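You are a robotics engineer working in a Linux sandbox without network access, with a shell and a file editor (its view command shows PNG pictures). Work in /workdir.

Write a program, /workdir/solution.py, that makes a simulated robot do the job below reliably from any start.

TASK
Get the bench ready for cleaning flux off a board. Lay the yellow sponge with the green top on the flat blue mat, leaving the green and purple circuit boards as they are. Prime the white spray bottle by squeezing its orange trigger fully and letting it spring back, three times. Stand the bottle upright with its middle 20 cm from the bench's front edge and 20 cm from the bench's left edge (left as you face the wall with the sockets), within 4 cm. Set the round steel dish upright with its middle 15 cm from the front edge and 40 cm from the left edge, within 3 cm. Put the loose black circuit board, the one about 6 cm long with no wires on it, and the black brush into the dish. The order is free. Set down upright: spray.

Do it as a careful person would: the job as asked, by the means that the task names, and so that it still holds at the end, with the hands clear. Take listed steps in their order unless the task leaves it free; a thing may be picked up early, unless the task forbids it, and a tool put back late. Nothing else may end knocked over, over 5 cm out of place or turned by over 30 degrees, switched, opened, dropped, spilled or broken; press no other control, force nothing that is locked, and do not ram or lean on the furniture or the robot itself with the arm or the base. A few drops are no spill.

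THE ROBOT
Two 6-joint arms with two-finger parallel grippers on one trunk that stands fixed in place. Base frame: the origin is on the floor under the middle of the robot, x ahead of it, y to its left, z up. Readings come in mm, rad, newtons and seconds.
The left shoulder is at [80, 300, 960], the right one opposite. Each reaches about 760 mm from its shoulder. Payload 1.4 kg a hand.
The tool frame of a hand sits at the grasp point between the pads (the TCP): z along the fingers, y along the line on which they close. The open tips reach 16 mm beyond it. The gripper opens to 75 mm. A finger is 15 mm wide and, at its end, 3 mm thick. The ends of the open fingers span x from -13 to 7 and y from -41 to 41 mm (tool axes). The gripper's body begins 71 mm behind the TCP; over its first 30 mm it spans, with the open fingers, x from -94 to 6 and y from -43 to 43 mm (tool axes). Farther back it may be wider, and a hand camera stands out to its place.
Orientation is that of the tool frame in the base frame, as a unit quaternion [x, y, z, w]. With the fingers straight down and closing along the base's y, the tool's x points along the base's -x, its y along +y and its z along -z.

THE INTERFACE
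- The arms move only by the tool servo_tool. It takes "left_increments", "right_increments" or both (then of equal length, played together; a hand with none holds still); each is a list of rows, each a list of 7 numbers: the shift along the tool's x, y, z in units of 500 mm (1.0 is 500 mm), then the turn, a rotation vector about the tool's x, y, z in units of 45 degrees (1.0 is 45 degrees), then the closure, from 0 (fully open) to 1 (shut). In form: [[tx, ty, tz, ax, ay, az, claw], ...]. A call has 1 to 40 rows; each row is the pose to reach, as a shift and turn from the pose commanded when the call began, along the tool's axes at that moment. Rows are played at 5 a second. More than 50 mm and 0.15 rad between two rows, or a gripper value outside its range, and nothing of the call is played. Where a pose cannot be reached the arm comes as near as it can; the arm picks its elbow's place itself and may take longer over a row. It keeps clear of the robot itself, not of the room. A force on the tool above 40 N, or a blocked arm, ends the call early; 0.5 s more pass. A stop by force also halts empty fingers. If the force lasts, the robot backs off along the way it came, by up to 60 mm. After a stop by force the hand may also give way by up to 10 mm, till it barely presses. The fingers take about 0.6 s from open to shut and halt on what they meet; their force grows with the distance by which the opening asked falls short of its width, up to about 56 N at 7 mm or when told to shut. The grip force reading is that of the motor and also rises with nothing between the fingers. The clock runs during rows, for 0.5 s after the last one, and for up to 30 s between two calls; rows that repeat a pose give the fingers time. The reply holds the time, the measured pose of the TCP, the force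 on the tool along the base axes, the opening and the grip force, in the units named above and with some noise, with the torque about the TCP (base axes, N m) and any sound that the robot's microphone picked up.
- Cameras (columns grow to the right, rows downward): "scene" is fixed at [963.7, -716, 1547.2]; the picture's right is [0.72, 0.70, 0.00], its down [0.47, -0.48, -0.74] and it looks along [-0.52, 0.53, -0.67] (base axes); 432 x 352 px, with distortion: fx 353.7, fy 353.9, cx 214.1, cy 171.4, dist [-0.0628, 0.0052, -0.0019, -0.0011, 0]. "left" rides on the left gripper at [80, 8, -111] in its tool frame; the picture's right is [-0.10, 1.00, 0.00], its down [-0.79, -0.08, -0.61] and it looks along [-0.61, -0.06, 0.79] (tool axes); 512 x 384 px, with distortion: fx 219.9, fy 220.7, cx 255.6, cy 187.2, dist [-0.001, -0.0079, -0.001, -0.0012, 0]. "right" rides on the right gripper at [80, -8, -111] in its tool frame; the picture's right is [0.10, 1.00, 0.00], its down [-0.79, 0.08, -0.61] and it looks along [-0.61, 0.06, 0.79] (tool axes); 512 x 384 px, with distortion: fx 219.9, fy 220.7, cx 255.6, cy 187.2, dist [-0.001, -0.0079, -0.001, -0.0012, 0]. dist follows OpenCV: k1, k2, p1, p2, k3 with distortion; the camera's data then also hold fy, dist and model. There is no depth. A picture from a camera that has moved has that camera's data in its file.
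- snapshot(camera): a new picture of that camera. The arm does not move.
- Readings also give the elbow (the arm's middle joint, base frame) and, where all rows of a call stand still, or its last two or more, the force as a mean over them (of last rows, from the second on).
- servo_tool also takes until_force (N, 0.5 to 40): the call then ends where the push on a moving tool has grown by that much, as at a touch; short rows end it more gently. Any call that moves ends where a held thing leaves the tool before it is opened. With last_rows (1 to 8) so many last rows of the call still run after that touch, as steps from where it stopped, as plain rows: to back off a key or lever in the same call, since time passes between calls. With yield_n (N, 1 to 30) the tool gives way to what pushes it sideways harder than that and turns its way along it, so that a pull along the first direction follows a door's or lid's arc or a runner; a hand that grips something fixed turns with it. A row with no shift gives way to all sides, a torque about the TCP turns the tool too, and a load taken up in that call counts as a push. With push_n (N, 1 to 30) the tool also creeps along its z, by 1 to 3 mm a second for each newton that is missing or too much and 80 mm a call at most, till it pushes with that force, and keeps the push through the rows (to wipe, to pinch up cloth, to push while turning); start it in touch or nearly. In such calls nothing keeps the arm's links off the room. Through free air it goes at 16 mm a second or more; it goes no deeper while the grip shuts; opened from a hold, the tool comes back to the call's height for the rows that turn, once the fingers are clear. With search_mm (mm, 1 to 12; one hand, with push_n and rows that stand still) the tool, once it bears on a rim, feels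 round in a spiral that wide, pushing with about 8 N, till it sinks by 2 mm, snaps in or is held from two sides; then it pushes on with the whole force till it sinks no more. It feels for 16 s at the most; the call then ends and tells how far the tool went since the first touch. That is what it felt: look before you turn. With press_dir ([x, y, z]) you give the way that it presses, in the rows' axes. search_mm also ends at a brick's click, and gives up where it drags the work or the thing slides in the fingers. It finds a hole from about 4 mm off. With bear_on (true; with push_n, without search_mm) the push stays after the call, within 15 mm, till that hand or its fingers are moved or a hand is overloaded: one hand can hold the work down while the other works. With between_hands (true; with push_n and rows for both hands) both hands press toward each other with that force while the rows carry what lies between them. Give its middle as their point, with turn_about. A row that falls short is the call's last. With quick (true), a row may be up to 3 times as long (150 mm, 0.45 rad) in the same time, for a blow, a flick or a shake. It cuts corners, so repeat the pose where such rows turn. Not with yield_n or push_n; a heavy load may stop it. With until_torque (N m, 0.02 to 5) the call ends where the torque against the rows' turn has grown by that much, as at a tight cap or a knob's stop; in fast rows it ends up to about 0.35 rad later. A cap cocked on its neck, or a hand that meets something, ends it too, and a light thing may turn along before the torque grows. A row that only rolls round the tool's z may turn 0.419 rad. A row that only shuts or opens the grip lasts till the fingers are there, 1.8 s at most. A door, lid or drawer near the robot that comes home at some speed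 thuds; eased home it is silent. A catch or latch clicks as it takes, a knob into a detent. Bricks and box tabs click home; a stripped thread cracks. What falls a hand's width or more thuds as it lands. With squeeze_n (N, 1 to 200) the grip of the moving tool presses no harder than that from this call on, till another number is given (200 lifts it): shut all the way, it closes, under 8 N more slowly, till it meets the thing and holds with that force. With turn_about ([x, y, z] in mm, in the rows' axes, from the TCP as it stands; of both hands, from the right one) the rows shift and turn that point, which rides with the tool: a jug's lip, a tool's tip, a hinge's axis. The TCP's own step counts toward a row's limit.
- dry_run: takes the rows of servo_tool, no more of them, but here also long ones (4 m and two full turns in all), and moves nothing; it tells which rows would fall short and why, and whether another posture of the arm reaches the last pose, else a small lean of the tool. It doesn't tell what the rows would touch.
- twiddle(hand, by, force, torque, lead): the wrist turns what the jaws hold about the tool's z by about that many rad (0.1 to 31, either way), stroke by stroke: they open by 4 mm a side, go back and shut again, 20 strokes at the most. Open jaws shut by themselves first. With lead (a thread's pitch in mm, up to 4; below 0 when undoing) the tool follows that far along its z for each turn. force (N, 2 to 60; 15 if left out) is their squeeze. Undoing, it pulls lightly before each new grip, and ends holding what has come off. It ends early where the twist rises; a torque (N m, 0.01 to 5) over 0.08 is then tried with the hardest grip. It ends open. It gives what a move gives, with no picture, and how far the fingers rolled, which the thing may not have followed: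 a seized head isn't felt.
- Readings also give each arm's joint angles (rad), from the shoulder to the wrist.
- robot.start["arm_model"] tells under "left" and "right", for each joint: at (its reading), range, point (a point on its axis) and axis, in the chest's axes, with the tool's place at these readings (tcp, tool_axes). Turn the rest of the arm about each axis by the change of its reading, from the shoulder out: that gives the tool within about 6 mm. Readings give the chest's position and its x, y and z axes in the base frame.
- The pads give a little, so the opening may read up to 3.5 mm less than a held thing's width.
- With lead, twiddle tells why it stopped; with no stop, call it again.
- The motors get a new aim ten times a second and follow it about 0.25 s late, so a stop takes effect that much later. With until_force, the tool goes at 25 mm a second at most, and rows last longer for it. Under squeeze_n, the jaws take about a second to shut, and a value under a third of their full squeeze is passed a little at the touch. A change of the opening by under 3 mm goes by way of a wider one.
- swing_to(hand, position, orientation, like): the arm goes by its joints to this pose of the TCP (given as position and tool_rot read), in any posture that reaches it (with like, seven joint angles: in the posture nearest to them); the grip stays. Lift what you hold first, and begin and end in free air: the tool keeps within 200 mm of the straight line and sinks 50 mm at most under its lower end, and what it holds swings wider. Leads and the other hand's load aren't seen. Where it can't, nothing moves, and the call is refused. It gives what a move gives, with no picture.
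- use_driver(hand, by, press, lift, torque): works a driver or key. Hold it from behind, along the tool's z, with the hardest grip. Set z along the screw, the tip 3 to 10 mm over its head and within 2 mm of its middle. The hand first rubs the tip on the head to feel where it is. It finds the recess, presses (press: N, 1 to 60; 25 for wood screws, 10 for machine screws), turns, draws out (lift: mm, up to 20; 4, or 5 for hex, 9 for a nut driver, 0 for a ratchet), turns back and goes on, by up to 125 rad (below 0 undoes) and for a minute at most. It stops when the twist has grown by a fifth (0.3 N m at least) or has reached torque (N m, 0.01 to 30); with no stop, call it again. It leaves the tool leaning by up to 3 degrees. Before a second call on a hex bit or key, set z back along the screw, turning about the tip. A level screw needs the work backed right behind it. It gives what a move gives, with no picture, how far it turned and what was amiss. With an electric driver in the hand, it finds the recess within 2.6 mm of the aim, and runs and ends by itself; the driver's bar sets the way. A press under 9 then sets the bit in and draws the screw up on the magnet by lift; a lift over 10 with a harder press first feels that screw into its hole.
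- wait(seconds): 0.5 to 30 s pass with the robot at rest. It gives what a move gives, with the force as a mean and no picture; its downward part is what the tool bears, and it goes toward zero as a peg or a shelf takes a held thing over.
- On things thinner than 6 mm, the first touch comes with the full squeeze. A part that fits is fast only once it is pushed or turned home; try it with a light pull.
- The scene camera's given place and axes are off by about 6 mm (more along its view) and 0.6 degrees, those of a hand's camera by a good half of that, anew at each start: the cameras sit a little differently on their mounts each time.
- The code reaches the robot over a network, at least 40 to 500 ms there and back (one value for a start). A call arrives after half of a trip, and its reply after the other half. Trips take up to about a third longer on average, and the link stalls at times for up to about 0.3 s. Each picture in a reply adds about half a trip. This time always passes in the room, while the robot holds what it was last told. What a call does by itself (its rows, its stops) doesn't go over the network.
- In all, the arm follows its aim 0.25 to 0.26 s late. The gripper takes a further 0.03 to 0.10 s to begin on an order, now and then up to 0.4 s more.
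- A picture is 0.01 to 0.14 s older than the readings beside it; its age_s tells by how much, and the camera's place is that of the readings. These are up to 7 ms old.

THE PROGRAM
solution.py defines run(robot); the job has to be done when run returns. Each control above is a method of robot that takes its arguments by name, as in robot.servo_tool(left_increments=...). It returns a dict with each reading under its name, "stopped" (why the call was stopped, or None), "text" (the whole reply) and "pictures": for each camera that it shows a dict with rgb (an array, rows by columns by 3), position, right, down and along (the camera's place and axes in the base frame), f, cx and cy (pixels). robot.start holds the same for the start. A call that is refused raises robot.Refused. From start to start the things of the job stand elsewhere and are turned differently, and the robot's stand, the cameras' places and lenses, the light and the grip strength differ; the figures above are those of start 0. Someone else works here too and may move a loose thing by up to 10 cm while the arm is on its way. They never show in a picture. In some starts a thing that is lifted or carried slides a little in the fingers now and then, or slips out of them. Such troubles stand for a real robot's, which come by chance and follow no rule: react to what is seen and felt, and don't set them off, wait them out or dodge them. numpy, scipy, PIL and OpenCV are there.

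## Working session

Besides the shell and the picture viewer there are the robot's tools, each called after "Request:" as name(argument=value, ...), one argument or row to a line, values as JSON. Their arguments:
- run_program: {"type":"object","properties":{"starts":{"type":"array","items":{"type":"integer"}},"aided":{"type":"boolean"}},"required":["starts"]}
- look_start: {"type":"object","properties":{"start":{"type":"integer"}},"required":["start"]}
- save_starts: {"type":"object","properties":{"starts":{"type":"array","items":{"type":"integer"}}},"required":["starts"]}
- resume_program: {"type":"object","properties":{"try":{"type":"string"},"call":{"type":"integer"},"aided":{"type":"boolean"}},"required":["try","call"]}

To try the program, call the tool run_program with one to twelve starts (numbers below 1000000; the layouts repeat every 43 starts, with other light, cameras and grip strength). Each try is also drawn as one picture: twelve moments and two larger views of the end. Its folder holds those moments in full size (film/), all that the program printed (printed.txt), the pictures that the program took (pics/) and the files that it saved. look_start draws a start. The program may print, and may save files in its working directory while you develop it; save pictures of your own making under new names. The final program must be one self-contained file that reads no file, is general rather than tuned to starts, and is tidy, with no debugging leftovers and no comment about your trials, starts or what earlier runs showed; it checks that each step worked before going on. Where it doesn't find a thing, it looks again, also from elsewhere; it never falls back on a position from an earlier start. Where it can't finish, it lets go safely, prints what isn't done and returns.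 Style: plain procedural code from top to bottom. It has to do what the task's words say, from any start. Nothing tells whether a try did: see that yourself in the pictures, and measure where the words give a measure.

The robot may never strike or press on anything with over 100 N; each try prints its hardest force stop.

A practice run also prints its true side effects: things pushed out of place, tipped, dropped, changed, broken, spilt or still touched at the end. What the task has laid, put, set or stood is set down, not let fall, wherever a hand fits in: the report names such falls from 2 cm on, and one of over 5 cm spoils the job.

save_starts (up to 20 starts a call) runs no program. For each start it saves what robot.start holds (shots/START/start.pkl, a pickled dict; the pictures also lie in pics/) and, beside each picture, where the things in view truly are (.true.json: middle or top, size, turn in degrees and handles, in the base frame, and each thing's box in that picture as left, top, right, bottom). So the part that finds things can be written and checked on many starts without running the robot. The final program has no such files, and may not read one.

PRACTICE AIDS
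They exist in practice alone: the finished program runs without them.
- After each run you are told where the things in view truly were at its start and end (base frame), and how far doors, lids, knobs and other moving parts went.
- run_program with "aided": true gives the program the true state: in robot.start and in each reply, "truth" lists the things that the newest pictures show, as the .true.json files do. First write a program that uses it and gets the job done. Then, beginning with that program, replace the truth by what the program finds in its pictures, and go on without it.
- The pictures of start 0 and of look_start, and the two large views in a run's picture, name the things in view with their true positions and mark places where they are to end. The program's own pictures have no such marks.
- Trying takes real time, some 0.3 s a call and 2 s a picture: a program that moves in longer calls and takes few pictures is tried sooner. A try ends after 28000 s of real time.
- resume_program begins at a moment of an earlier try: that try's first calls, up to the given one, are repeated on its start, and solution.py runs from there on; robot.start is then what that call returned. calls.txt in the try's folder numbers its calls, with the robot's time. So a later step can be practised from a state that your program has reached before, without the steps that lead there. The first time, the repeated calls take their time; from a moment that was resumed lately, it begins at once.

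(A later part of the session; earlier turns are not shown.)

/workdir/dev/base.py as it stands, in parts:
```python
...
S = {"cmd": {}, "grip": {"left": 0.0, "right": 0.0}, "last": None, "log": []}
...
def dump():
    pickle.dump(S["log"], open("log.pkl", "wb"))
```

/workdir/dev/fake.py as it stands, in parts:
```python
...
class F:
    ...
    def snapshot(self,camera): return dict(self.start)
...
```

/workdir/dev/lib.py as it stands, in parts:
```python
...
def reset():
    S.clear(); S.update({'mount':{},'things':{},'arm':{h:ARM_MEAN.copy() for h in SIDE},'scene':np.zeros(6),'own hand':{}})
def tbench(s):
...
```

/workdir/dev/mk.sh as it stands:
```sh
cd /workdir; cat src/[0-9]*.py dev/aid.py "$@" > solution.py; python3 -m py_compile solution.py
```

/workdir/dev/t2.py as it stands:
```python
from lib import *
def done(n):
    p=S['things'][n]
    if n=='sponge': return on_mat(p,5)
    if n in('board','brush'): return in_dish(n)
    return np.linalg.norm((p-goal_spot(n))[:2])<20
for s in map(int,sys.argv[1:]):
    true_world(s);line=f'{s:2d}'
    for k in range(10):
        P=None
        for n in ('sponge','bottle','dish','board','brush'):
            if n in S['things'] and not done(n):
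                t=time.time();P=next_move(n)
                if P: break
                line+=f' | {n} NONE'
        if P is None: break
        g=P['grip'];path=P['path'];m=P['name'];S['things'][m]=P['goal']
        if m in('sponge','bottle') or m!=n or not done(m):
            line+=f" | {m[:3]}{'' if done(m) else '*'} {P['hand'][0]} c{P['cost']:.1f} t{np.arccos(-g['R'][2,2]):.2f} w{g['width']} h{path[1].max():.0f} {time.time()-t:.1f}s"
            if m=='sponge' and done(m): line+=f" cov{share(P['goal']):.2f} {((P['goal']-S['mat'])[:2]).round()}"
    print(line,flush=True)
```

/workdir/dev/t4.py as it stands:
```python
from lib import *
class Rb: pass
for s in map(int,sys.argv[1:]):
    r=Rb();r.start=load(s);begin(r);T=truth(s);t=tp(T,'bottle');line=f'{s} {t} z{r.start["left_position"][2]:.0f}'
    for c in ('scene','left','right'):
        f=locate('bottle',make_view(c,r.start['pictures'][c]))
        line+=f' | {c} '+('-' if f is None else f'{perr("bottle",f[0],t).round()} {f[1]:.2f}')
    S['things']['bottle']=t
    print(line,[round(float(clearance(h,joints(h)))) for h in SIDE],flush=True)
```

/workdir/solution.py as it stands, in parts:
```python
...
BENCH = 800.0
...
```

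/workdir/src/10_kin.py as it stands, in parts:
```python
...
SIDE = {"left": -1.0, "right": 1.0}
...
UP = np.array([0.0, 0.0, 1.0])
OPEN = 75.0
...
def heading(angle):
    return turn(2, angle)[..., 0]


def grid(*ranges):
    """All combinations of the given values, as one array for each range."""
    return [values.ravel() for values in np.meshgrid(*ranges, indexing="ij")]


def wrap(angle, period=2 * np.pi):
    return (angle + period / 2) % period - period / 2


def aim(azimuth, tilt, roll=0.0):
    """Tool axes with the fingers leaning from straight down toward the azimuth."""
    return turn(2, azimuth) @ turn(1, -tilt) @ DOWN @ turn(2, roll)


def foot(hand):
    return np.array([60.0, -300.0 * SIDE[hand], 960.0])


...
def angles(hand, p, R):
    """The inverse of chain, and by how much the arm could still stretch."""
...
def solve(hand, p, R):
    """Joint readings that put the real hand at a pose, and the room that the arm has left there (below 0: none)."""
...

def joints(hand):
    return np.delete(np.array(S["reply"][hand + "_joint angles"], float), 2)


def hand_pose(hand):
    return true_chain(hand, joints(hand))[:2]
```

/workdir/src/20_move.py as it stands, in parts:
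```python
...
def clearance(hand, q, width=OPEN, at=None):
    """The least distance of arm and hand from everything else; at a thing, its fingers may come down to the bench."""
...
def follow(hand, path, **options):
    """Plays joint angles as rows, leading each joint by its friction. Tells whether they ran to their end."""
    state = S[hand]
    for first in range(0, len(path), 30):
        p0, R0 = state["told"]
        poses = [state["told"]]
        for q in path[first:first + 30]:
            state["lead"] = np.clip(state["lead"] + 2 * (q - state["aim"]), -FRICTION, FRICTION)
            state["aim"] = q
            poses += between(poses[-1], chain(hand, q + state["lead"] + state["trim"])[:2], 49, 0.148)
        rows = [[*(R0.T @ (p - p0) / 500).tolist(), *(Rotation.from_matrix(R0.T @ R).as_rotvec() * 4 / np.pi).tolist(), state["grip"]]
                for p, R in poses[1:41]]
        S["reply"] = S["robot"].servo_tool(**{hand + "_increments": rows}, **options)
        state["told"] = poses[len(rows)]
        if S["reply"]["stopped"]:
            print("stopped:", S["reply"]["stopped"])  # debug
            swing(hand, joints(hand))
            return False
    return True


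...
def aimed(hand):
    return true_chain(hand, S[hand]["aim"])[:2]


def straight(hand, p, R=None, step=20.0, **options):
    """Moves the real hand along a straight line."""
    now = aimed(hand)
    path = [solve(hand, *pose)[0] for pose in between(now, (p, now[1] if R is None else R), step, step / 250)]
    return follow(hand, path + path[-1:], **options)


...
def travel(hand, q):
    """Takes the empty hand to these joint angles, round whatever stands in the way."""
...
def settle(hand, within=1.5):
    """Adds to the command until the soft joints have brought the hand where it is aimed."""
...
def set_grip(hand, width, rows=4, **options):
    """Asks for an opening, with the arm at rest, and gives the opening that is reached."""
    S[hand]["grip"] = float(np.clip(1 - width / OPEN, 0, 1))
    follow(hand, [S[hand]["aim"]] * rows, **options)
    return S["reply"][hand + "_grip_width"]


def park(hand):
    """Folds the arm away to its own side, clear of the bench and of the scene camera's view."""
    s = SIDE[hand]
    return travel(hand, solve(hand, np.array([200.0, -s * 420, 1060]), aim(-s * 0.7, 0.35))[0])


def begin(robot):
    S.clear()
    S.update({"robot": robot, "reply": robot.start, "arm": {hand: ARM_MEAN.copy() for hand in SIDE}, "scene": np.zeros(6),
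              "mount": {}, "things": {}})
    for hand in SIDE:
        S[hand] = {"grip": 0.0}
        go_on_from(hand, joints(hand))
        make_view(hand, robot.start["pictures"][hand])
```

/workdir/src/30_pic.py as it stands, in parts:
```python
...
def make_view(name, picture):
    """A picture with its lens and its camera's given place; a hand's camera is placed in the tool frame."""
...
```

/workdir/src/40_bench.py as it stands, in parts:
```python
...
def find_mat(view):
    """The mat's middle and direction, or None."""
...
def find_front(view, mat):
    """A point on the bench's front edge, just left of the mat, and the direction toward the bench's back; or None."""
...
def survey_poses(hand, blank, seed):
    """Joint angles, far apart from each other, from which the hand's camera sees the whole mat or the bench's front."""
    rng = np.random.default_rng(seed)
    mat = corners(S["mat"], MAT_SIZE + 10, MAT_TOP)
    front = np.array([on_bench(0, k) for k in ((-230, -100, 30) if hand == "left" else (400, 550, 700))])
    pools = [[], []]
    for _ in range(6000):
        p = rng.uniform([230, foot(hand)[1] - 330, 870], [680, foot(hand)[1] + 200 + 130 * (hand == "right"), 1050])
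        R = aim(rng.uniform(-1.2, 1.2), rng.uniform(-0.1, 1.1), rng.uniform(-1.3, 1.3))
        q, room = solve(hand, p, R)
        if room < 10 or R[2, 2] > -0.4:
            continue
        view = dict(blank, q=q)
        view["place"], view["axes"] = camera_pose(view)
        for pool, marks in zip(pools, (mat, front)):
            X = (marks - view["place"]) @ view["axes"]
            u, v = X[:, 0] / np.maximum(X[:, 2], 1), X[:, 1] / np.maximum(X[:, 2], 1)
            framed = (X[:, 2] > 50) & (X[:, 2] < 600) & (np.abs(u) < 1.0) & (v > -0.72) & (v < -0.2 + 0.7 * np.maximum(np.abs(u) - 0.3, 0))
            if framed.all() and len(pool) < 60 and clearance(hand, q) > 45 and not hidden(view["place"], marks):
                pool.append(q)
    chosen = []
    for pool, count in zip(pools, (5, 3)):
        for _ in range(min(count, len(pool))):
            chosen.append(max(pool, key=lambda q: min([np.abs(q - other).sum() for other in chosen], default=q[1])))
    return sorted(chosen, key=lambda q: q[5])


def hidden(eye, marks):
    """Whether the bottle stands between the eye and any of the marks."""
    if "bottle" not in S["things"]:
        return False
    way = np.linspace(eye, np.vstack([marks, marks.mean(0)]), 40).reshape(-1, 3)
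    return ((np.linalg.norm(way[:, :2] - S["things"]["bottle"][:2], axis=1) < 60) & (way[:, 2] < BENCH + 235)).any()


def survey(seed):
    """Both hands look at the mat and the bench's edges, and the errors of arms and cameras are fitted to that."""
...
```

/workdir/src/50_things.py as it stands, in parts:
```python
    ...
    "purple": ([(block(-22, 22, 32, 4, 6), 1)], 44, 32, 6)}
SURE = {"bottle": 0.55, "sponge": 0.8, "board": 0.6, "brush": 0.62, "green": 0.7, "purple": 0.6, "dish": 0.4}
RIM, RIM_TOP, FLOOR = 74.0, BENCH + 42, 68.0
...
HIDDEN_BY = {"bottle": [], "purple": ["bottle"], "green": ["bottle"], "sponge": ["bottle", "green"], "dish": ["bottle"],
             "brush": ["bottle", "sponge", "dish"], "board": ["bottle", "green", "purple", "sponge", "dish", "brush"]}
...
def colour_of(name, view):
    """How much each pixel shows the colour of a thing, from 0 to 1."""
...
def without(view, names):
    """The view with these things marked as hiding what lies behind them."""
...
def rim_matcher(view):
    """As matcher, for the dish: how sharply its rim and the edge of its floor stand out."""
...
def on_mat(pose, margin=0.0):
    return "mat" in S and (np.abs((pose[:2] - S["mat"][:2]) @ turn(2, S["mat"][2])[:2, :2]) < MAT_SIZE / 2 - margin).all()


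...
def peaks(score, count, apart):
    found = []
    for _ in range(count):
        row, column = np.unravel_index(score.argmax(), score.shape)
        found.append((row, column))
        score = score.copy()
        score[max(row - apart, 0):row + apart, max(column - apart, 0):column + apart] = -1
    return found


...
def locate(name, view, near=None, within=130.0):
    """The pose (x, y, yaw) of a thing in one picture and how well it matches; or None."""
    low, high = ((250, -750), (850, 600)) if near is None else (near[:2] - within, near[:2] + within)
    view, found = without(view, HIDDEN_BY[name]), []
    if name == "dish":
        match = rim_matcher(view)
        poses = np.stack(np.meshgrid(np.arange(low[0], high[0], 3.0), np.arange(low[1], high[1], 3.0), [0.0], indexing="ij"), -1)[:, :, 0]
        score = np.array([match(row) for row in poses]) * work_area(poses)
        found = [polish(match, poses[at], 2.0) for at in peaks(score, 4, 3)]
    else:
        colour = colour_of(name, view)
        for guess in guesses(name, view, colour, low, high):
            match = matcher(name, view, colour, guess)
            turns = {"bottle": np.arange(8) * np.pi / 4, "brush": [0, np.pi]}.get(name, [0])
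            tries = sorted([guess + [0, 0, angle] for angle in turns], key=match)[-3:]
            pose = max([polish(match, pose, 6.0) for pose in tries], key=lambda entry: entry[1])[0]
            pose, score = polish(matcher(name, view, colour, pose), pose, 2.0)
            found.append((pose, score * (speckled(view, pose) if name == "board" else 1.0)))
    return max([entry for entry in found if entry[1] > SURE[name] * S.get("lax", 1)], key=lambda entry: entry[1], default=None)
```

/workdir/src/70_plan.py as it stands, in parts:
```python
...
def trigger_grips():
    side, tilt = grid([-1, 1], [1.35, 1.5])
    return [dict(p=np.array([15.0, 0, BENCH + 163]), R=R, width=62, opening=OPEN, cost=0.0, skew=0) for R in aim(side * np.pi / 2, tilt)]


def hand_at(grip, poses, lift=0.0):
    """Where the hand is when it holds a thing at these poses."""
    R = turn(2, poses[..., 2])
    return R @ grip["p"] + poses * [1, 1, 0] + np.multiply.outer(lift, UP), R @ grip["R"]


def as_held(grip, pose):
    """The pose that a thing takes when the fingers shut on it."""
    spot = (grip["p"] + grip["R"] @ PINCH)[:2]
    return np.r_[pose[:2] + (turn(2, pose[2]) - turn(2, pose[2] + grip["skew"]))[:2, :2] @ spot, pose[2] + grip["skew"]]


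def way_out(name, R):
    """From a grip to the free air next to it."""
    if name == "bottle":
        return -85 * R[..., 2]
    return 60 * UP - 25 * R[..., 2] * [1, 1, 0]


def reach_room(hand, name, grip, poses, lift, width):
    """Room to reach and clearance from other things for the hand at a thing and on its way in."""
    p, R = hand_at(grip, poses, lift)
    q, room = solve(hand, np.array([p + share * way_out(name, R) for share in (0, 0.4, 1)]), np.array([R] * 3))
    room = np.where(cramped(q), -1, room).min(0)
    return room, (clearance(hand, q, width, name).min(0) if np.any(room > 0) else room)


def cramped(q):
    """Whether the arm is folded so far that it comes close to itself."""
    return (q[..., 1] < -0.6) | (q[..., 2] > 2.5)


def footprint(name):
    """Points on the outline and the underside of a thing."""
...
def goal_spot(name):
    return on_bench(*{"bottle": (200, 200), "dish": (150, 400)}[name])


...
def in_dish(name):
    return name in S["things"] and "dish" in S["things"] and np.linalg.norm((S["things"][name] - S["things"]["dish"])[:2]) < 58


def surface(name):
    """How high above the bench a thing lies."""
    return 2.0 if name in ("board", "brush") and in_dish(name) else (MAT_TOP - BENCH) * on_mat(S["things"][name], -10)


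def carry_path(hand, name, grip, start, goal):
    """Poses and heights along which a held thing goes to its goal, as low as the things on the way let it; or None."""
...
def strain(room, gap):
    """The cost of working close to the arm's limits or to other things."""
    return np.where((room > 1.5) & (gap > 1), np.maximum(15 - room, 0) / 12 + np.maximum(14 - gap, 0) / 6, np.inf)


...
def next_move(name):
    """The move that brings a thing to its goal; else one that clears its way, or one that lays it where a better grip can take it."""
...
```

```bash
cd /workdir; python3 - <<'E'
import re
def sub(f,a,b,c=1):
    s=open(f).read(); assert a in s,(f,a); open(f,'w').write(s.replace(a,b,c))
sub('src/70_plan.py','''def cramped(q):
    """Whether the arm is folded so far that it comes close to itself."""
    return (q[..., 1] < -0.6) | (q[..., 2] > 2.5)


''','')
sub('src/10_kin.py','''def joints(hand):''','''def cramped(q):
    """Whether the arm is folded so far that it comes close to itself."""
    return (q[..., 1] < -0.55) | (q[..., 2] > 2.85)


def joints(hand):''')
sub('src/20_move.py','''"mount": {}, "things": {}})''','''"mount": {}, "things": {}, "seen": set(), "squeezes": 0, "misses": {}, "detours": {}})''')
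sub('src/20_move.py','''    s = SIDE[hand]
    return travel(hand, solve(hand, np.array([200.0, -s * 420, 1060]), aim(-s * 0.7, 0.35))[0])''','''    s = SIDE[hand]
    q = angles(hand, np.array([200.0, -s * 420, 1060]), aim(-s * 0.7, 0.35))[0]
    return np.abs(joints(hand) - q).max() < 0.05 or travel(hand, q)''')
sub('src/40_bench.py','if room < 10 or R[2, 2] > -0.4:','if room < 10 or R[2, 2] > -0.4 or cramped(q):')
sub('src/50_things.py','''    view, found = without(view, HIDDEN_BY[name]), []
    if name == "dish":
        match = rim_matcher(view)''','''    found = []
    if name == "dish":
        match = rim_matcher(without(view, HIDDEN_BY[name]))''')
sub('src/50_things.py','''        colour = colour_of(name, view)
        for guess''','''        colour = colour_of(name, view)
        if name == "bottle":
            view = dict(view, covered=view["covered"] & (colour < 0.5))
        view = without(view, HIDDEN_BY[name])
        for guess''')
sub('src/50_things.py','"bottle": 0.55,','"bottle": 0.62,')
E
cat > src/60_view.py <<'E'
# ---------------------------------------------------------------- looking from close by


def viewpoints(name, spot):
    """Hands and joint angles from which a hand's camera sees a thing at this spot well, the best first."""
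    found = []
    for hand in SIDE:
        place, axes = S["mount"][hand]
        sight = axes @ [0, -0.42, 1] / np.hypot(0.42, 1)
        distances = [270, 310] if name in ("dish", "brush") else [200, 230, 270, 320]
        swing, tilt, distance = grid(np.arange(-1.2, 1.3, 0.2), np.arange(-0.2, 1.2, 0.1), distances)
        azimuth = np.arctan2(*(spot - foot(hand))[1::-1]) + swing
        R = aim(azimuth, tilt)
        eye = spot - distance[:, None] * (R @ sight)
        q, room = solve(hand, eye - R @ place, R)
        cost = 0.3 * np.abs(swing) + distance / 200 + np.abs(tilt - (0.8 if name == "bottle" else 0.0))
        if name == "bottle" and name in S["things"]:
            cost += 0.7 * np.abs(np.cos(azimuth - S["things"][name][2]))
        usable = (room > 10) & ~cramped(q) & (clearance(hand, q) > (60 if name == "bottle" else 35))
        found += [(cost[k], hand, q[k]) for k in np.flatnonzero(usable) if name == "bottle" or not hidden(eye[k], spot[None])]
    return [entry[1:] for entry in sorted(found, key=lambda entry: entry[0])]


def close_views(name, spot, count):
    """Pictures of a spot, taken one after the other from places well apart."""
    choices = viewpoints(name, np.r_[spot[:2], BENCH + (185 if name == "bottle" else 15)])
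    for _ in range(count):
        if not choices:
            break
        hand, q = choices[0]
        choices = [(other, angles) for other, angles in choices if other != hand or np.abs(angles - q).max() > 0.6]
        if park(other_hand(hand)) and travel(hand, q):
            yield look(hand)


def other_hand(hand):
    return "left" if hand == "right" else "right"


def keep(name, pose):
    """Notes where a thing has been seen. One that looks the same both ways round keeps its direction."""
    if name in S["things"] and name not in ("bottle", "brush"):
        before = S["things"][name][2]
        pose = np.r_[pose[:2], before + (name != "dish") * wrap(pose[2] - before, np.pi)]
    S["things"][name] = pose
    S["seen"].add(name)


def spot_in(name, view, anywhere=False):
    """Looks for a thing in a picture, first where it was last seen. Tells whether it is there."""
    near = S["things"].get(name)
    if name in ("green", "purple"):
        found = locate(name, view, S["mat"], 110)
    else:
        found = near is not None and locate(name, view, near, 130)
        found = found or (anywhere and locate(name, view))
    if found:
        keep(name, found[0])
    return bool(found)


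def apart(a, b):
    """How far two poses are from each other; a turn counts by how far it moves a point 40 mm from the middle."""
    return np.hypot(np.linalg.norm((a - b)[:2]), 40 * wrap(a[2] - b[2]))
E
cat > src/80_do.py <<'E'
# ---------------------------------------------------------------- handling

SQUEEZE = {"sponge": 15, "board": 30, "brush": 35, "dish": 200, "bottle": 200}


def lag(hand):
    """How far the hand is from where it is aimed."""
    return hand_pose(hand)[0] - aimed(hand)[0]


def grip_pose(name, grip):
    return hand_at(grip, as_held(grip, S["things"][name]), surface(name))


def come_up_to(name, hand, grip):
    """Brings the open hand before a grip and looks again. Tells whether the thing is still there."""
    before = S["things"][name]
    p, R = grip_pose(name, grip)
    if not (park(other_hand(hand)) and travel(hand, solve(hand, p + way_out(name, R), R)[0])):
        return False
    settle(hand)
    view = look(hand)
    if not spot_in(name, view):
        report("not seen", name)  # debug
        return False
    now = S["things"][name]
    report("hover", name, now - before)  # debug
    if name == "bottle" and np.linalg.norm((now - before)[:2]) < 20:
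        across = np.cross(R[:, 2], UP) / np.linalg.norm(R[:2, 2])
        S["things"][name] = before + across * (across @ (now - before))
    return apart(S["things"][name], before) < 20


def reach_in(name, hand, grip):
    """Puts the fingers round the thing. Tells whether they got there without running into it."""
    p, R = grip_pose(name, grip)
    if reach_room(hand, name, grip, as_held(grip, S["things"][name]), surface(name), grip["opening"])[0] < 0:
        return False
    set_grip(hand, grip["opening"], 1)
    for share, step in ((0.9, 20), (0.45, 12), (0, 7)):
        if not straight(hand, p + share * way_out(name, R), R, step) or np.linalg.norm(lag(hand)) > 9:
            report("blocked", lag(hand))  # debug
            return False
        report("in", lag(hand))  # debug
        settle(hand, 1.5)
    return True


def back_out(name, hand, width):
    """Opens the fingers this wide, takes them away from the thing and opens them fully."""
    set_grip(hand, min(width, OPEN), 2)
    p, R = aimed(hand)
    straight(hand, p + way_out(name, R), R, 12)
    set_grip(hand, OPEN, 1)


def holds(hand, grip):
    return -6 - 12 * (grip["width"] > 60) < S["reply"][hand + "_grip_width"] - grip["width"] < 5


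def carry(name, hand, grip, poses, heights):
    """Takes the held thing along a path. Tells whether it arrived."""
    q = solve(hand, *hand_at(grip, poses, heights))[0]
    straight(hand, *hand_at(grip, poses[0], heights[0]), 8)
    settle(hand, 2.5)
    for _ in range(3):
        if not holds(hand, grip):
            return False
        here = np.abs(q - S[hand]["aim"]).sum(1).argmin()
        if follow(hand, list(q[here:]) + [q[-1]] * 2):
            settle(hand)
            return holds(hand, grip)
    return False


def lower(name, hand, grip, pose, level):
    """Lowers the held thing until the surface keeps the hand from sinking."""
    p, R = hand_at(grip, pose, level)
    straight(hand, p + 12 * UP, R, 8)
    settle(hand)
    for height in (6, 2, -1, -4, -7):
        straight(hand, p + height * UP, R, 4)
        report("down", height, lag(hand), S["reply"][hand + "_force"])  # debug
        if lag(hand)[2] > 3.5:
            break


def shift(move):
    """Picks a thing up and sets it down as planned. Tells whether that went through."""
    name, hand, grip, goal = move["name"], move["hand"], move["grip"], move["goal"]
    report("move", name, hand, move["number"], S["things"][name], goal, move["cost"], np.arccos(-grip["R"][2, 2]))  # debug
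    if not come_up_to(name, hand, grip):
        return False
    start = as_held(grip, S["things"][name])
    path = carry_path(hand, name, grip, start, goal)
    if path is None:
        return False
    if not reach_in(name, hand, grip):
        back_out(name, hand, grip["opening"])
        return False
    set_grip(hand, 0, 2, squeeze_n=SQUEEZE[name])
    report("grip", S["reply"][hand + "_grip_width"], S["reply"][hand + "_gripper_force"], lag(hand))  # debug
    if not holds(hand, grip):
        back_out(name, hand, grip["opening"])
        return False
    arrived = carry(name, hand, grip, *path)
    report("carried", arrived, S["reply"][hand + "_grip_width"], lag(hand))  # debug
    S["tag"] = "held " + name  # debug
    look(hand)  # debug
    if arrived:
        lower(name, hand, grip, goal, move["targets"][1])
        S["things"][name] = goal
    back_out(name, hand, grip["width"] + (12 if name != "dish" else 20))
    S["tag"] = "left " + name  # debug
    look(hand)  # debug
    return arrived


def prime():
    """Squeezes the trigger, with the other finger behind the bottle's neck."""
    choices = [(strain(*reach_room(hand, "bottle", grip, S["things"]["bottle"], 0.0, OPEN)), hand, grip) for hand in SIDE for grip in trigger_grips()]
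    cost, hand, grip = min(choices, key=lambda choice: choice[0])
    report("prime", cost, hand)  # debug
    if not np.isfinite(cost) or not come_up_to("bottle", hand, grip):
        return False
    if reach_in("bottle", hand, grip):
        p, R = aimed(hand)
        forward = heading(S["things"]["bottle"][2])
        look(hand)  # debug
        while S["squeezes"] < 3:
            for width in (66, 62, 58, 54, 50, 40, 54, 60, 66, 72):
                S[hand]["grip"] = 1 - width / OPEN
                straight(hand, p + forward * (np.clip(width, 52, 62) - 62) / 2, R, squeeze_n=200)
                report("trigger", width, S["reply"][hand + "_grip_width"], S["reply"][hand + "_gripper_force"], trig())  # debug
                if width == 40 and S["squeezes"] == 0: look(hand)  # debug
            S["squeezes"] += 1
    back_out("bottle", hand, OPEN)
    return True
E
cat > src/90_main.py <<'E'
# ---------------------------------------------------------------- the job


def review():
    """Finds all things anew, with the arms out of the way of the scene camera."""
    for hand in SIDE:
        park(hand)
    view = look("scene")
    S["seen"] = set()
    for name in HIDDEN_BY:
        spot_in(name, view, True)


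def finished(job):
    if job == "priming":
        return S["squeezes"] >= 3
    if job in ("board", "brush"):
        return in_dish(job)
    if job not in S["seen"]:
        return False
    pose = S["things"][job]
    if job == "sponge":
        return on_mat(pose, 4)
    middle = pose[:2] + 8 * (job == "bottle") * heading(pose[2])[:2]
    return np.linalg.norm(middle - goal_spot(job)[:2]) < (26 if job == "bottle" else 20)


def get_bearings():
    """Finds the mat and the bench, and measures the errors of arms and cameras."""
    spot_in("bottle", make_view("scene", S["robot"].start["pictures"]["scene"]), True)
    for hand in ("right", "left"):
        park(hand)
    for seed in range(4):
        view = look("scene")
        mat = find_mat(view)
        front = None if mat is None else find_front(view, mat)
        if front is None:
            continue
        S["mat"], S["bench"] = mat, front
        review()
        if survey(seed):
            return True
    return False


def run(robot):
    begin(robot)
    if not get_bearings():
        return
    for _ in range(14):
        S["tag"] = "review"  # debug
        review()
        check()  # debug
        jobs = [job for job in ("sponge", "bottle", "priming", "dish", "board", "brush") if not finished(job)]
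        if not jobs:
            break
        job = jobs[0]
        S["tag"] = job  # debug
        if job == "priming":
            for view in close_views("bottle", S["things"]["bottle"], 2):
                if spot_in("bottle", view):
                    break
            prime()
            continue
        move = next_move(job)
        if move and move["name"] == "bottle":
            for view in close_views("bottle", S["things"]["bottle"], 2):
                if spot_in("bottle", view):
                    break
        if move and not shift(move):
            key = move["name"], move["hand"], move["number"]
            S["misses"][key] = S["misses"].get(key, 0) + 0.5
E
cat > dev/aid.py <<'E'


import pickle
np.set_printoptions(precision=1, suppress=True, linewidth=200)
LOG = []
TRUE = {}
NAMES = {"bottle": "flux remover spray", "dish": "parts dish", "board": "spare controller board", "brush": "flux brush", "sponge": "sponge"}
def look(name):
    r = S["robot"].snapshot(camera=name)
    v = make_view(name, r["pictures"][name])
    TRUE.clear(); TRUE.update({t["name"]: t for t in r.get("truth") or []})
    LOG.append(dict(tag=S.get("tag"), pic=r["pictures"][name], name=name, truth=r.get("truth"), reply={k: x for k, x in S["reply"].items() if k not in ("pictures", "text")},
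                    state={k: pickle.loads(pickle.dumps(S[k])) for k in ("arm", "scene", "mount", "things", "mat", "bench", "left", "right", "seen", "squeezes") if k in S}))
    return v
def trig():
    return [t["now"] for t in S["reply"].get("truth") or [] if "trigger" in t["name"]]
def report(*a):
    line = " ".join(f"{x:.2f}" if isinstance(x, float) else str(np.array(x)) if isinstance(x, list) else str(x) for x in a)
    open("trace.txt", "a").write(f"{S['reply']['t']:.0f} {line}\n")
def check():
    out = []
    for n, k in NAMES.items():
        if n not in S["seen"]: out.append(n + " unseen")
        if k in TRUE and n in S["things"]:
            t = TRUE[k]; c = np.array(t["centre"][:2]); a = np.radians(t.get("yaw", 0))
            if n == "bottle": c = c + 10 * heading(a)[:2]
            out.append(f"{n} {(S['things'][n][:2] - c).round()} z{t['centre'][2]:.0f} t{t.get('tilt')}")
    report("check", " | ".join(out))
_run = run
def run(robot):
    try:
        _run(robot)
    finally:
        pickle.dump(LOG, open("log.pkl", "wb"))
        pickle.dump({k: S[k] for k in S if k not in ("robot", "reply", "debug views")}, open("state.pkl", "wb"))
E
sed -i 's/print("calibration", hand, \(.*\))$/report("calibration", hand, \1)  # debug/' src/40_bench.py
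sed -i 's/print("stopped:", /report("stopped:", /' src/20_move.py
sed -i '/debug views/d' src/40_bench.py
sh dev/mk.sh; grep -n debug src/[2-7]*; cd dev; cat >> lib.py <<'E'
def report(*a): print(*a)
E
sed -i "s/'own hand':{}/'seen':set(),'squeezes':0,'misses':{},'detours':{}/" lib.py; python3 t2.py 12 6; python3 t4.py 17
```

```text
src/20_move.py:97:            report("stopped:", S["reply"]["stopped"])  # debug
src/40_bench.py:165:        report("calibration", hand, len(off), np.median(np.abs(off)).round(2), np.percentile(np.abs(off), 90).round(2))  # debug
12 | spo l c4.8 t0.55 w64 h36 1.4s cov0.76 [-24. 112.] | bot l c0.5 t1.30 w32 h16 0.4s
 6 | spo r c6.3 t0.87 w64 h36 1.3s cov0.64 [  24. -120.] | bot l c0.6 t1.00 w22 h16 0.4s
17 [428.99 335.48   3.09] z888 | scene [-19.  36.   0.] 0.93 | left - | right - [0, 69]
```

Request:
run_program(
  starts=[10],
  aided=true,
)

```text
start 10: the program ran to its end; ended at 849 s after 329 calls; force stops 0; side effects: none; picture: runs/008_start10/film.png
truly, at the start (base frame, mm): sponge middle [434.0, -45.0, 816.0]; blue heat-proof board middle [625.0, -20.0, 802.0], turned -90.0 degrees; flux remover spray middle [399.0, 166.0, 912.0], turned -19.0 degrees; flux remover spray trigger middle [370.0, 176.0, 980.0], turned to -0.0 degrees (shut 0.0, open 20.0); bench left corner top [450.0, 70.0, 800.0], turned -90.0 degrees; parts dish middle [364.0, -241.0, 821.0], turned -75.0 degrees; spare controller board middle [553.0, -326.0, 806.0], turned 129.0 degrees; flux brush middle [504.0, -324.0, 805.0], turned -92.0 degrees; purple pasted board middle [615.0, -85.0, 806.0], turned -98.0 degrees
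truly, at the end (base frame, mm): sponge middle [445.0, -48.0, 816.0]; blue heat-proof board middle [625.0, -20.0, 802.0], turned -90.0 degrees; flux remover spray middle [443.0, 238.0, 912.0], turned -30.0 degrees; flux remover spray trigger middle [416.0, 253.0, 980.0], turned to -0.0 degrees (shut 0.0, open 20.0); bench left corner top [450.0, 70.0, 800.0], turned -90.0 degrees; parts dish middle [364.0, -241.0, 821.0], turned -75.0 degrees; spare controller board middle [553.0, -326.0, 806.0], turned 129.0 degrees; flux brush middle [504.0, -324.0, 805.0], turned -92.0 degrees; purple pasted board middle [615.0, -85.0, 806.0], turned -98.0 degrees; green power board middle [625.0, 20.0, 809.0], turned -84.0 degrees; soldering iron middle [750.0, 74.0, 840.0], turned -90.0 degrees; iron stand middle [750.0, 70.0, 825.0], turned -90.0 degrees; solder reel middle [750.0, -161.0, 814.0], turned -90.0 degrees; brass wool pot middle [790.0, -70.0, 816.0], turned -90.0 degrees; iron cord middle [705.0, 252.0, 806.0]; red shrink sleeve middle [720.0, -280.0, 802.0], turned -25.0 degrees
truly, parts that move: flux remover spray trigger turns from 0 (shut) to 20 (open) degrees: -0 at the start, -0 to -0 on the way, -0 at the end; station heat dial turns from -80 (shut) to 80 (open) degrees: -80 at the start, -80 to -80 on the way, -80 at the end; hot plate power key slides from 0 (shut) to 2 (open) mm: -0 at the start, -0 to -0 on the way, -0 at the end; station power key slides from 0 (shut) to 2 (open) mm: -0 at the start, -0 to -0 on the way, -0 at the end
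```

```bash
cd /workdir/runs/008_start10; cut -c1-200 trace.txt | head -70; cat printed.txt | tail
```

```text
126 calibration left 455 0.32 0.96
126 calibration right 449 0.18 0.61
126 check bottle [-3.  1.] z912 t0 | dish [-3.  2.] z821 t0 | board [-0. -2.] z806 t0 | brush [-1.  2.] z805 t7 | sponge [-1.  3.] z816 tNone
126 move sponge left 30 [433.3 -41.7   2. ] [605.2  91.3   3.3] 5.10 0.55
158 hover sponge [ 1.8 -6.2 -0. ]
162 in [ 4.5 -0.8  7.1]
166 in [-1.2  1.7 -4.3]
173 blocked [ 3.  -0.3  9. ]
186 check bottle [-3.  1.] z912 t0 | dish [-3.  2.] z821 t0 | board [-0. -2.] z806 t0 | brush [-1.  1.] z805 t7 | sponge [-0.  3.] z816 tNone
186 move sponge left 33 [433.7 -42.2   2. ] [605.2  91.3   3.3] 5.42 0.70
202 hover sponge [ 1.3 -5.1 -0. ]
206 in [ 0.4  2.2 -0.8]
212 in [-3.4  3.7 -4.1]
216 in [ 2.6 -2.2  4.4]
224 grip 30.70 9.30 [ 2.  -1.8  0.7]
241 check bottle [-3.  0.] z912 t0 | dish [-3.  2.] z821 t0 | board [-0. -2.] z806 t0 | brush [-1.  1.] z805 t7 | sponge [-1.  3.] z816 tNone
241 move sponge left 31 [435.3 -41.8   2. ] [605.2  95.3   3.1] 5.33 0.55
266 hover sponge [ 1.8 -7.1 -0. ]
270 blocked [ 5.2 -5.3 19.5]
285 check bottle [-3.  0.] z912 t0 | dish [-3.  1.] z821 t0 | board [-0. -2.] z806 t0 | brush [-1.  2.] z805 t7 | sponge [-1.  3.] z816 tNone
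285 move sponge left 34 [435.3 -41.7   2. ] [601.2  91.2   3.3] 5.55 0.70
307 hover sponge [ 2.1 -6.  -0. ]
311 blocked [ 6.6 -1.9  7.5]
327 check bottle [-2. -0.] z912 t0 | dish [-3.  3.] z821 t0 | board [-0. -1.] z806 t0 | brush [-1.  1.] z805 t7 | sponge [-0.  3.] z816 tNone
327 move sponge right 18 [435.6 -41.7   2. ] [ 661.6 -124.6    1. ] 5.71 0.87
345 hover sponge [ 0.9 -1.9 -0. ]
349 in [-2.5 -1.7 -1.2]
356 in [ 0.4 -0.2  0.5]
358 in [0.7 0.2 2. ]
364 grip 30.10 9.40 [-1.2  1.   0.8]
376 check bottle [-2. -0.] z912 t0 | dish [-3.  2.] z821 t0 | board [-0. -2.] z806 t0 | brush [-1.  1.] z805 t7 | sponge [-1.  3.] z816 tNone
376 move sponge left 30 [434.4 -40.8   2. ] [605.2  95.3   3.3] 5.81 0.55
393 hover sponge [ 1.6 -5.6  0. ]
396 in [1.2 0.6 0.7]
401 in [-2.1  2.2 -2.3]
408 in [ 0.2 -1.5  3.6]
414 grip 32.30 8.80 [-0.6 -2.1 -0.6]
427 check bottle [-3.  0.] z912 t0 | dish [-3.  2.] z821 t0 | board [-0. -2.] z806 t0 | brush [-1.  1.] z805 t7 | sponge [-1.  4.] z816 tNone
427 move sponge left 36 [435.  -41.5   2. ] [601.2  95.2   3.5] 5.80 0.80
445 hover sponge [ 1.9 -5.5  0. ]
448 in [ 0.9  1.9 -0.1]
452 in [-0.8  0.3 -0.1]
454 in [-2.4  3.  -4.1]
464 grip 29.50 9.00 [ 1.7 -3.5  2.9]
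481 check bottle [-2.  1.] z912 t0 | dish [-3.  2.] z821 t0 | board [ 0. -2.] z806 t0 | brush [-1.  1.] z805 t7 | sponge [-1.  3.] z816 tNone
481 move sponge right 19 [438.1 -43.9   2. ] [597.2  91.2   0.2] 5.79 0.87
495 hover sponge [ 1.2 -0.6 -0. ]
498 in [ 0.5 -0.2 -2. ]
504 in [1.6 1.  4.4]
510 in [ 1.1 -0.6  5.2]
521 grip 28.30 9.60 [2.1 1.7 3.2]
533 check bottle [-2.  1.] z912 t0 | dish [-3.  2.] z821 t0 | board [-0. -2.] z806 t0 | brush [-1.  1.] z805 t7 | sponge [-1.  2.] z816 tNone
547 move bottle left 6 [408.4 164.2   2.9] [449.5 231.6   2.6] 3.46 0.80
568 hover bottle [ 1.7 -1.8 -0.1]
574 in [ 1.  -0.3  5.9]
581 in [-1.5  0.4  5.6]
584 in [ 0.6 -0.2 -0.2]
586 grip 23.90 50.90 [ 0.5  0.1 -0.8]
599 carried True 23.90 [-0.1  0.6  0.4]
607 down 6 [ 0.5 -0.2  1.8] [ 0.6 -0.1 -4.5]
608 down 2 [ 1.2 -0.2  5.5] [ 3.7  0.6 -1. ]
620 check bottle [-4.  2.] z912 t0 | dish [-3.  2.] z821 t0 | board [-0. -1.] z806 t0 | brush [-1.  1.] z805 t7 | sponge [-1.  3.] z816 tNone
620 move sponge left 39 [438.7 -42.3   2. ] [605.2  91.3   3.3] 5.41 0.87
638 hover sponge [ 1.7 -5.6  0. ]
642 in [ 0.7  1.2 -2.3]
649 in [-0.5 -0.2  6.2]
653 in [-0.6  0.8 -0.4]
659 grip 29.50 8.60 [ 2.6 -3.1  3.5]
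672 check bottle [-3.  2.] z912 t0 | dish [-3.  2.] z821 t0 | board [-0. -2.] z806 t0 | brush [-1.  1.] z805 t7 | sponge [-1.  3.] z816 tNone
672 move sponge left 37 [442.2 -44.    2. ] [605.2  95.3   3.1] 5.61 0.80
```

View /workdir/runs/008_start10/film.png

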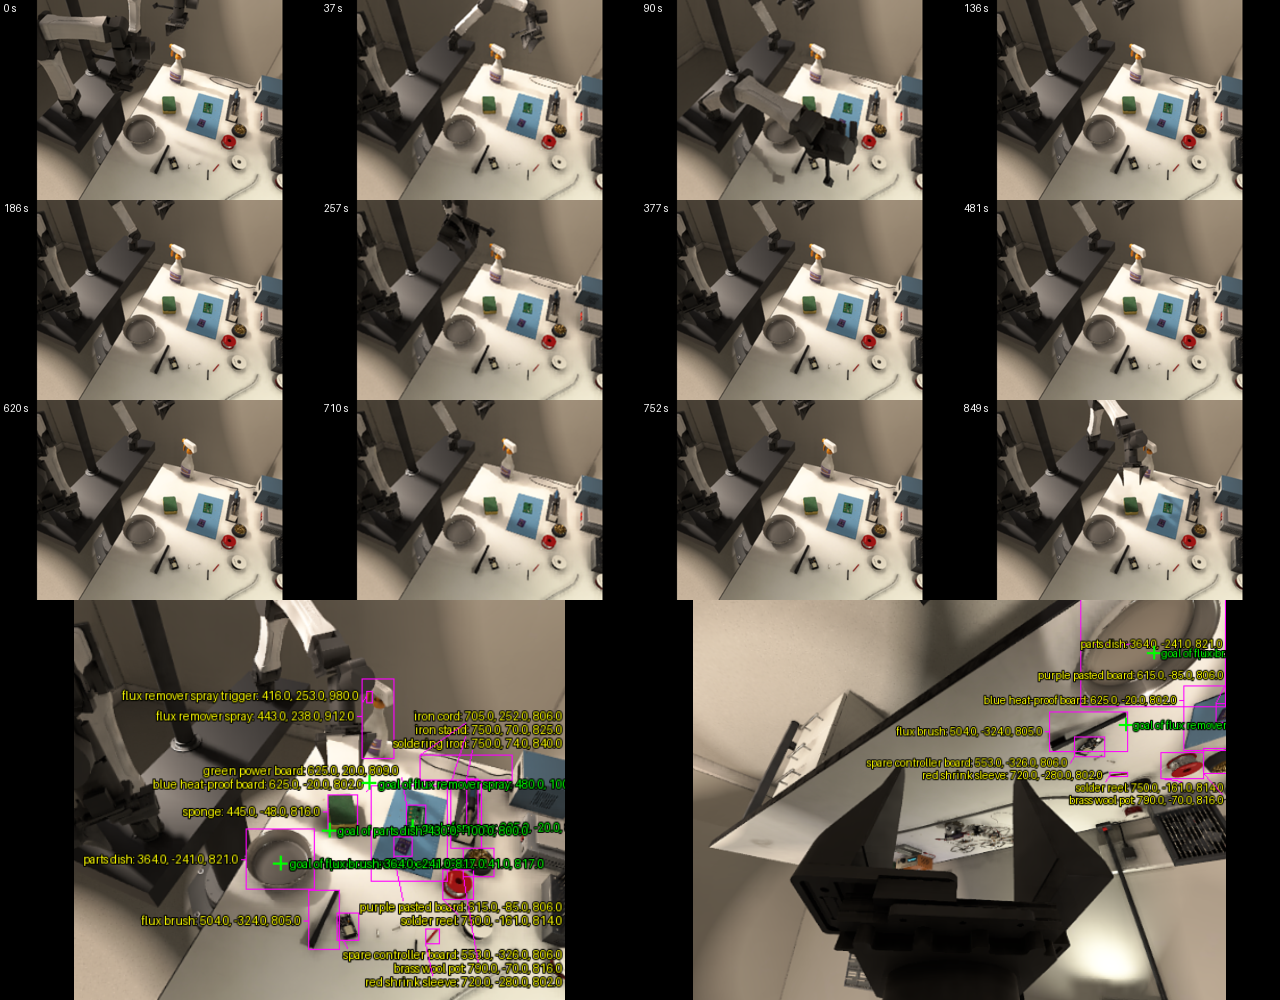

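```bash
cd /workdir; cat >> dev/aid.py <<'E'
_follow = follow
def follow(hand, path, **options):
    before = joints(hand); a0 = S[hand]["aim"]
    ok = _follow(hand, path, **options)
    st = S[hand]
    open("joints.txt", "a").write(f"{S['reply']['t']:.1f} {hand[0]} n{len(path)} " + " ".join(str((1000 * x).round().astype(int).tolist()).replace(" ", "") for x in (st["aim"], st["aim"] - a0, joints(hand) - before, joints(hand) - st["aim"], st["lead"], st["trim"])) + f" {lag(hand).round(1).tolist()}\n".replace(", ", ","))
    return ok
E
sed -i 's/"sponge": 15, "board"/"sponge": 7, "board"/; s/return -6 - 12 \* (grip\["width"\] > 60)/return -6 - 42 * (grip["width"] > 60)/; s/np.linalg.norm(lag(hand)) > 9/np.linalg.norm(lag(hand)) > 14/' src/80_do.py; sh dev/mk.sh; sed -n 70,100p runs/008_start10/trace.txt
```

```text
672 move sponge left 37 [442.2 -44.    2. ] [605.2  95.3   3.1] 5.61 0.80
694 hover sponge [ 1.6 -6.6  0. ]
699 blocked [ 6.7 -1.6  9.7]
712 check bottle [-3.  2.] z912 t0 | dish [-3.  2.] z821 t0 | board [-0. -2.] z806 t0 | brush [-1.  2.] z805 t7 | sponge [-1.  3.] z816 tNone
712 move sponge left 40 [442.2 -43.9   2. ] [597.2  91.2   3.3] 5.69 0.87
735 hover sponge [ 0.6 -6.9  0. ]
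739 blocked [ 4.4 -3.3  8.4]
752 check bottle [-3.  1.] z912 t0 | dish [-3.  2.] z821 t0 | board [-0. -2.] z806 t0 | brush [-1.  1.] z805 t7 | sponge [-1.  3.] z816 tNone
752 move sponge left 31 [442.1 -44.2   2. ] [605.2  95.3   3.1] 5.87 0.55
771 hover sponge [ 1.5 -5.3  0. ]
775 in [ 1.1  2.1 -1.7]
782 in [-4.   3.   2.5]
789 in [ 1.8 -1.3  7. ]
795 grip 30.60 9.20 [ 1.2 -1.8  0.6]
809 check bottle [-4.  2.] z912 t0 | dish [-3.  2.] z821 t0 | board [-0. -2.] z806 t0 | brush [-1.  1.] z805 t7 | sponge [-1.  3.] z816 tNone
809 move sponge left 33 [444.3 -45.5   2. ] [569.5 231.5   2.1] 8.41 0.70
840 hover sponge [ 1.5 -6.3  0. ]
844 blocked [ 6.1 -2.6 14.8]
```

Request:
run_program(
  starts=[10],
  aided=true,
)

```text
start 10: the program ran to its end; ended at 1211 s after 593 calls; force stops 0; side effects: none; picture: runs/009_start10/film.png
truly, at the start (base frame, mm): sponge middle [434.0, -45.0, 816.0]; blue heat-proof board middle [625.0, -20.0, 802.0], turned -90.0 degrees; flux remover spray middle [399.0, 166.0, 912.0], turned -19.0 degrees; flux remover spray trigger middle [370.0, 176.0, 980.0], turned to -0.0 degrees (shut 0.0, open 20.0); bench left corner top [450.0, 70.0, 800.0], turned -90.0 degrees; parts dish middle [364.0, -241.0, 821.0], turned -75.0 degrees; spare controller board middle [553.0, -326.0, 806.0], turned 129.0 degrees; flux brush middle [504.0, -324.0, 805.0], turned -92.0 degrees; purple pasted board middle [615.0, -85.0, 806.0], turned -98.0 degrees
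truly, at the end (base frame, mm): sponge middle [608.0, 92.0, 820.0]; blue heat-proof board middle [625.0, -20.0, 802.0], turned -90.0 degrees; flux remover spray middle [478.0, 108.0, 912.0], turned -75.0 degrees; flux remover spray trigger middle [470.0, 138.0, 980.0], turned to -0.0 degrees (shut 0.0, open 20.0); bench left corner top [450.0, 70.0, 800.0], turned -90.0 degrees; parts dish middle [364.0, -241.0, 821.0], turned -75.0 degrees; spare controller board middle [553.0, -326.0, 806.0], turned 129.0 degrees; flux brush middle [504.0, -324.0, 805.0], turned -92.0 degrees; green power board middle [625.0, 20.0, 809.0], turned -84.0 degrees; iron cord middle [705.0, 252.0, 806.0]; soldering iron middle [750.0, 74.0, 840.0], turned -90.0 degrees; purple pasted board middle [615.0, -85.0, 806.0], turned -98.0 degrees; iron stand middle [750.0, 70.0, 825.0], turned -90.0 degrees
truly, parts that move: flux remover spray trigger turns from 0 (shut) to 20 (open) degrees: -0 at the start, -0 to -0 on the way, -0 at the end; station heat dial turns from -80 (shut) to 80 (open) degrees: -80 at the start, -80 to -80 on the way, -80 at the end; hot plate power key slides from 0 (shut) to 2 (open) mm: -0 at the start, -0 to -0 on the way, -0 at the end; station power key slides from 0 (shut) to 2 (open) mm: -0 at the start, -0 to -0 on the way, -0 at the end
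```

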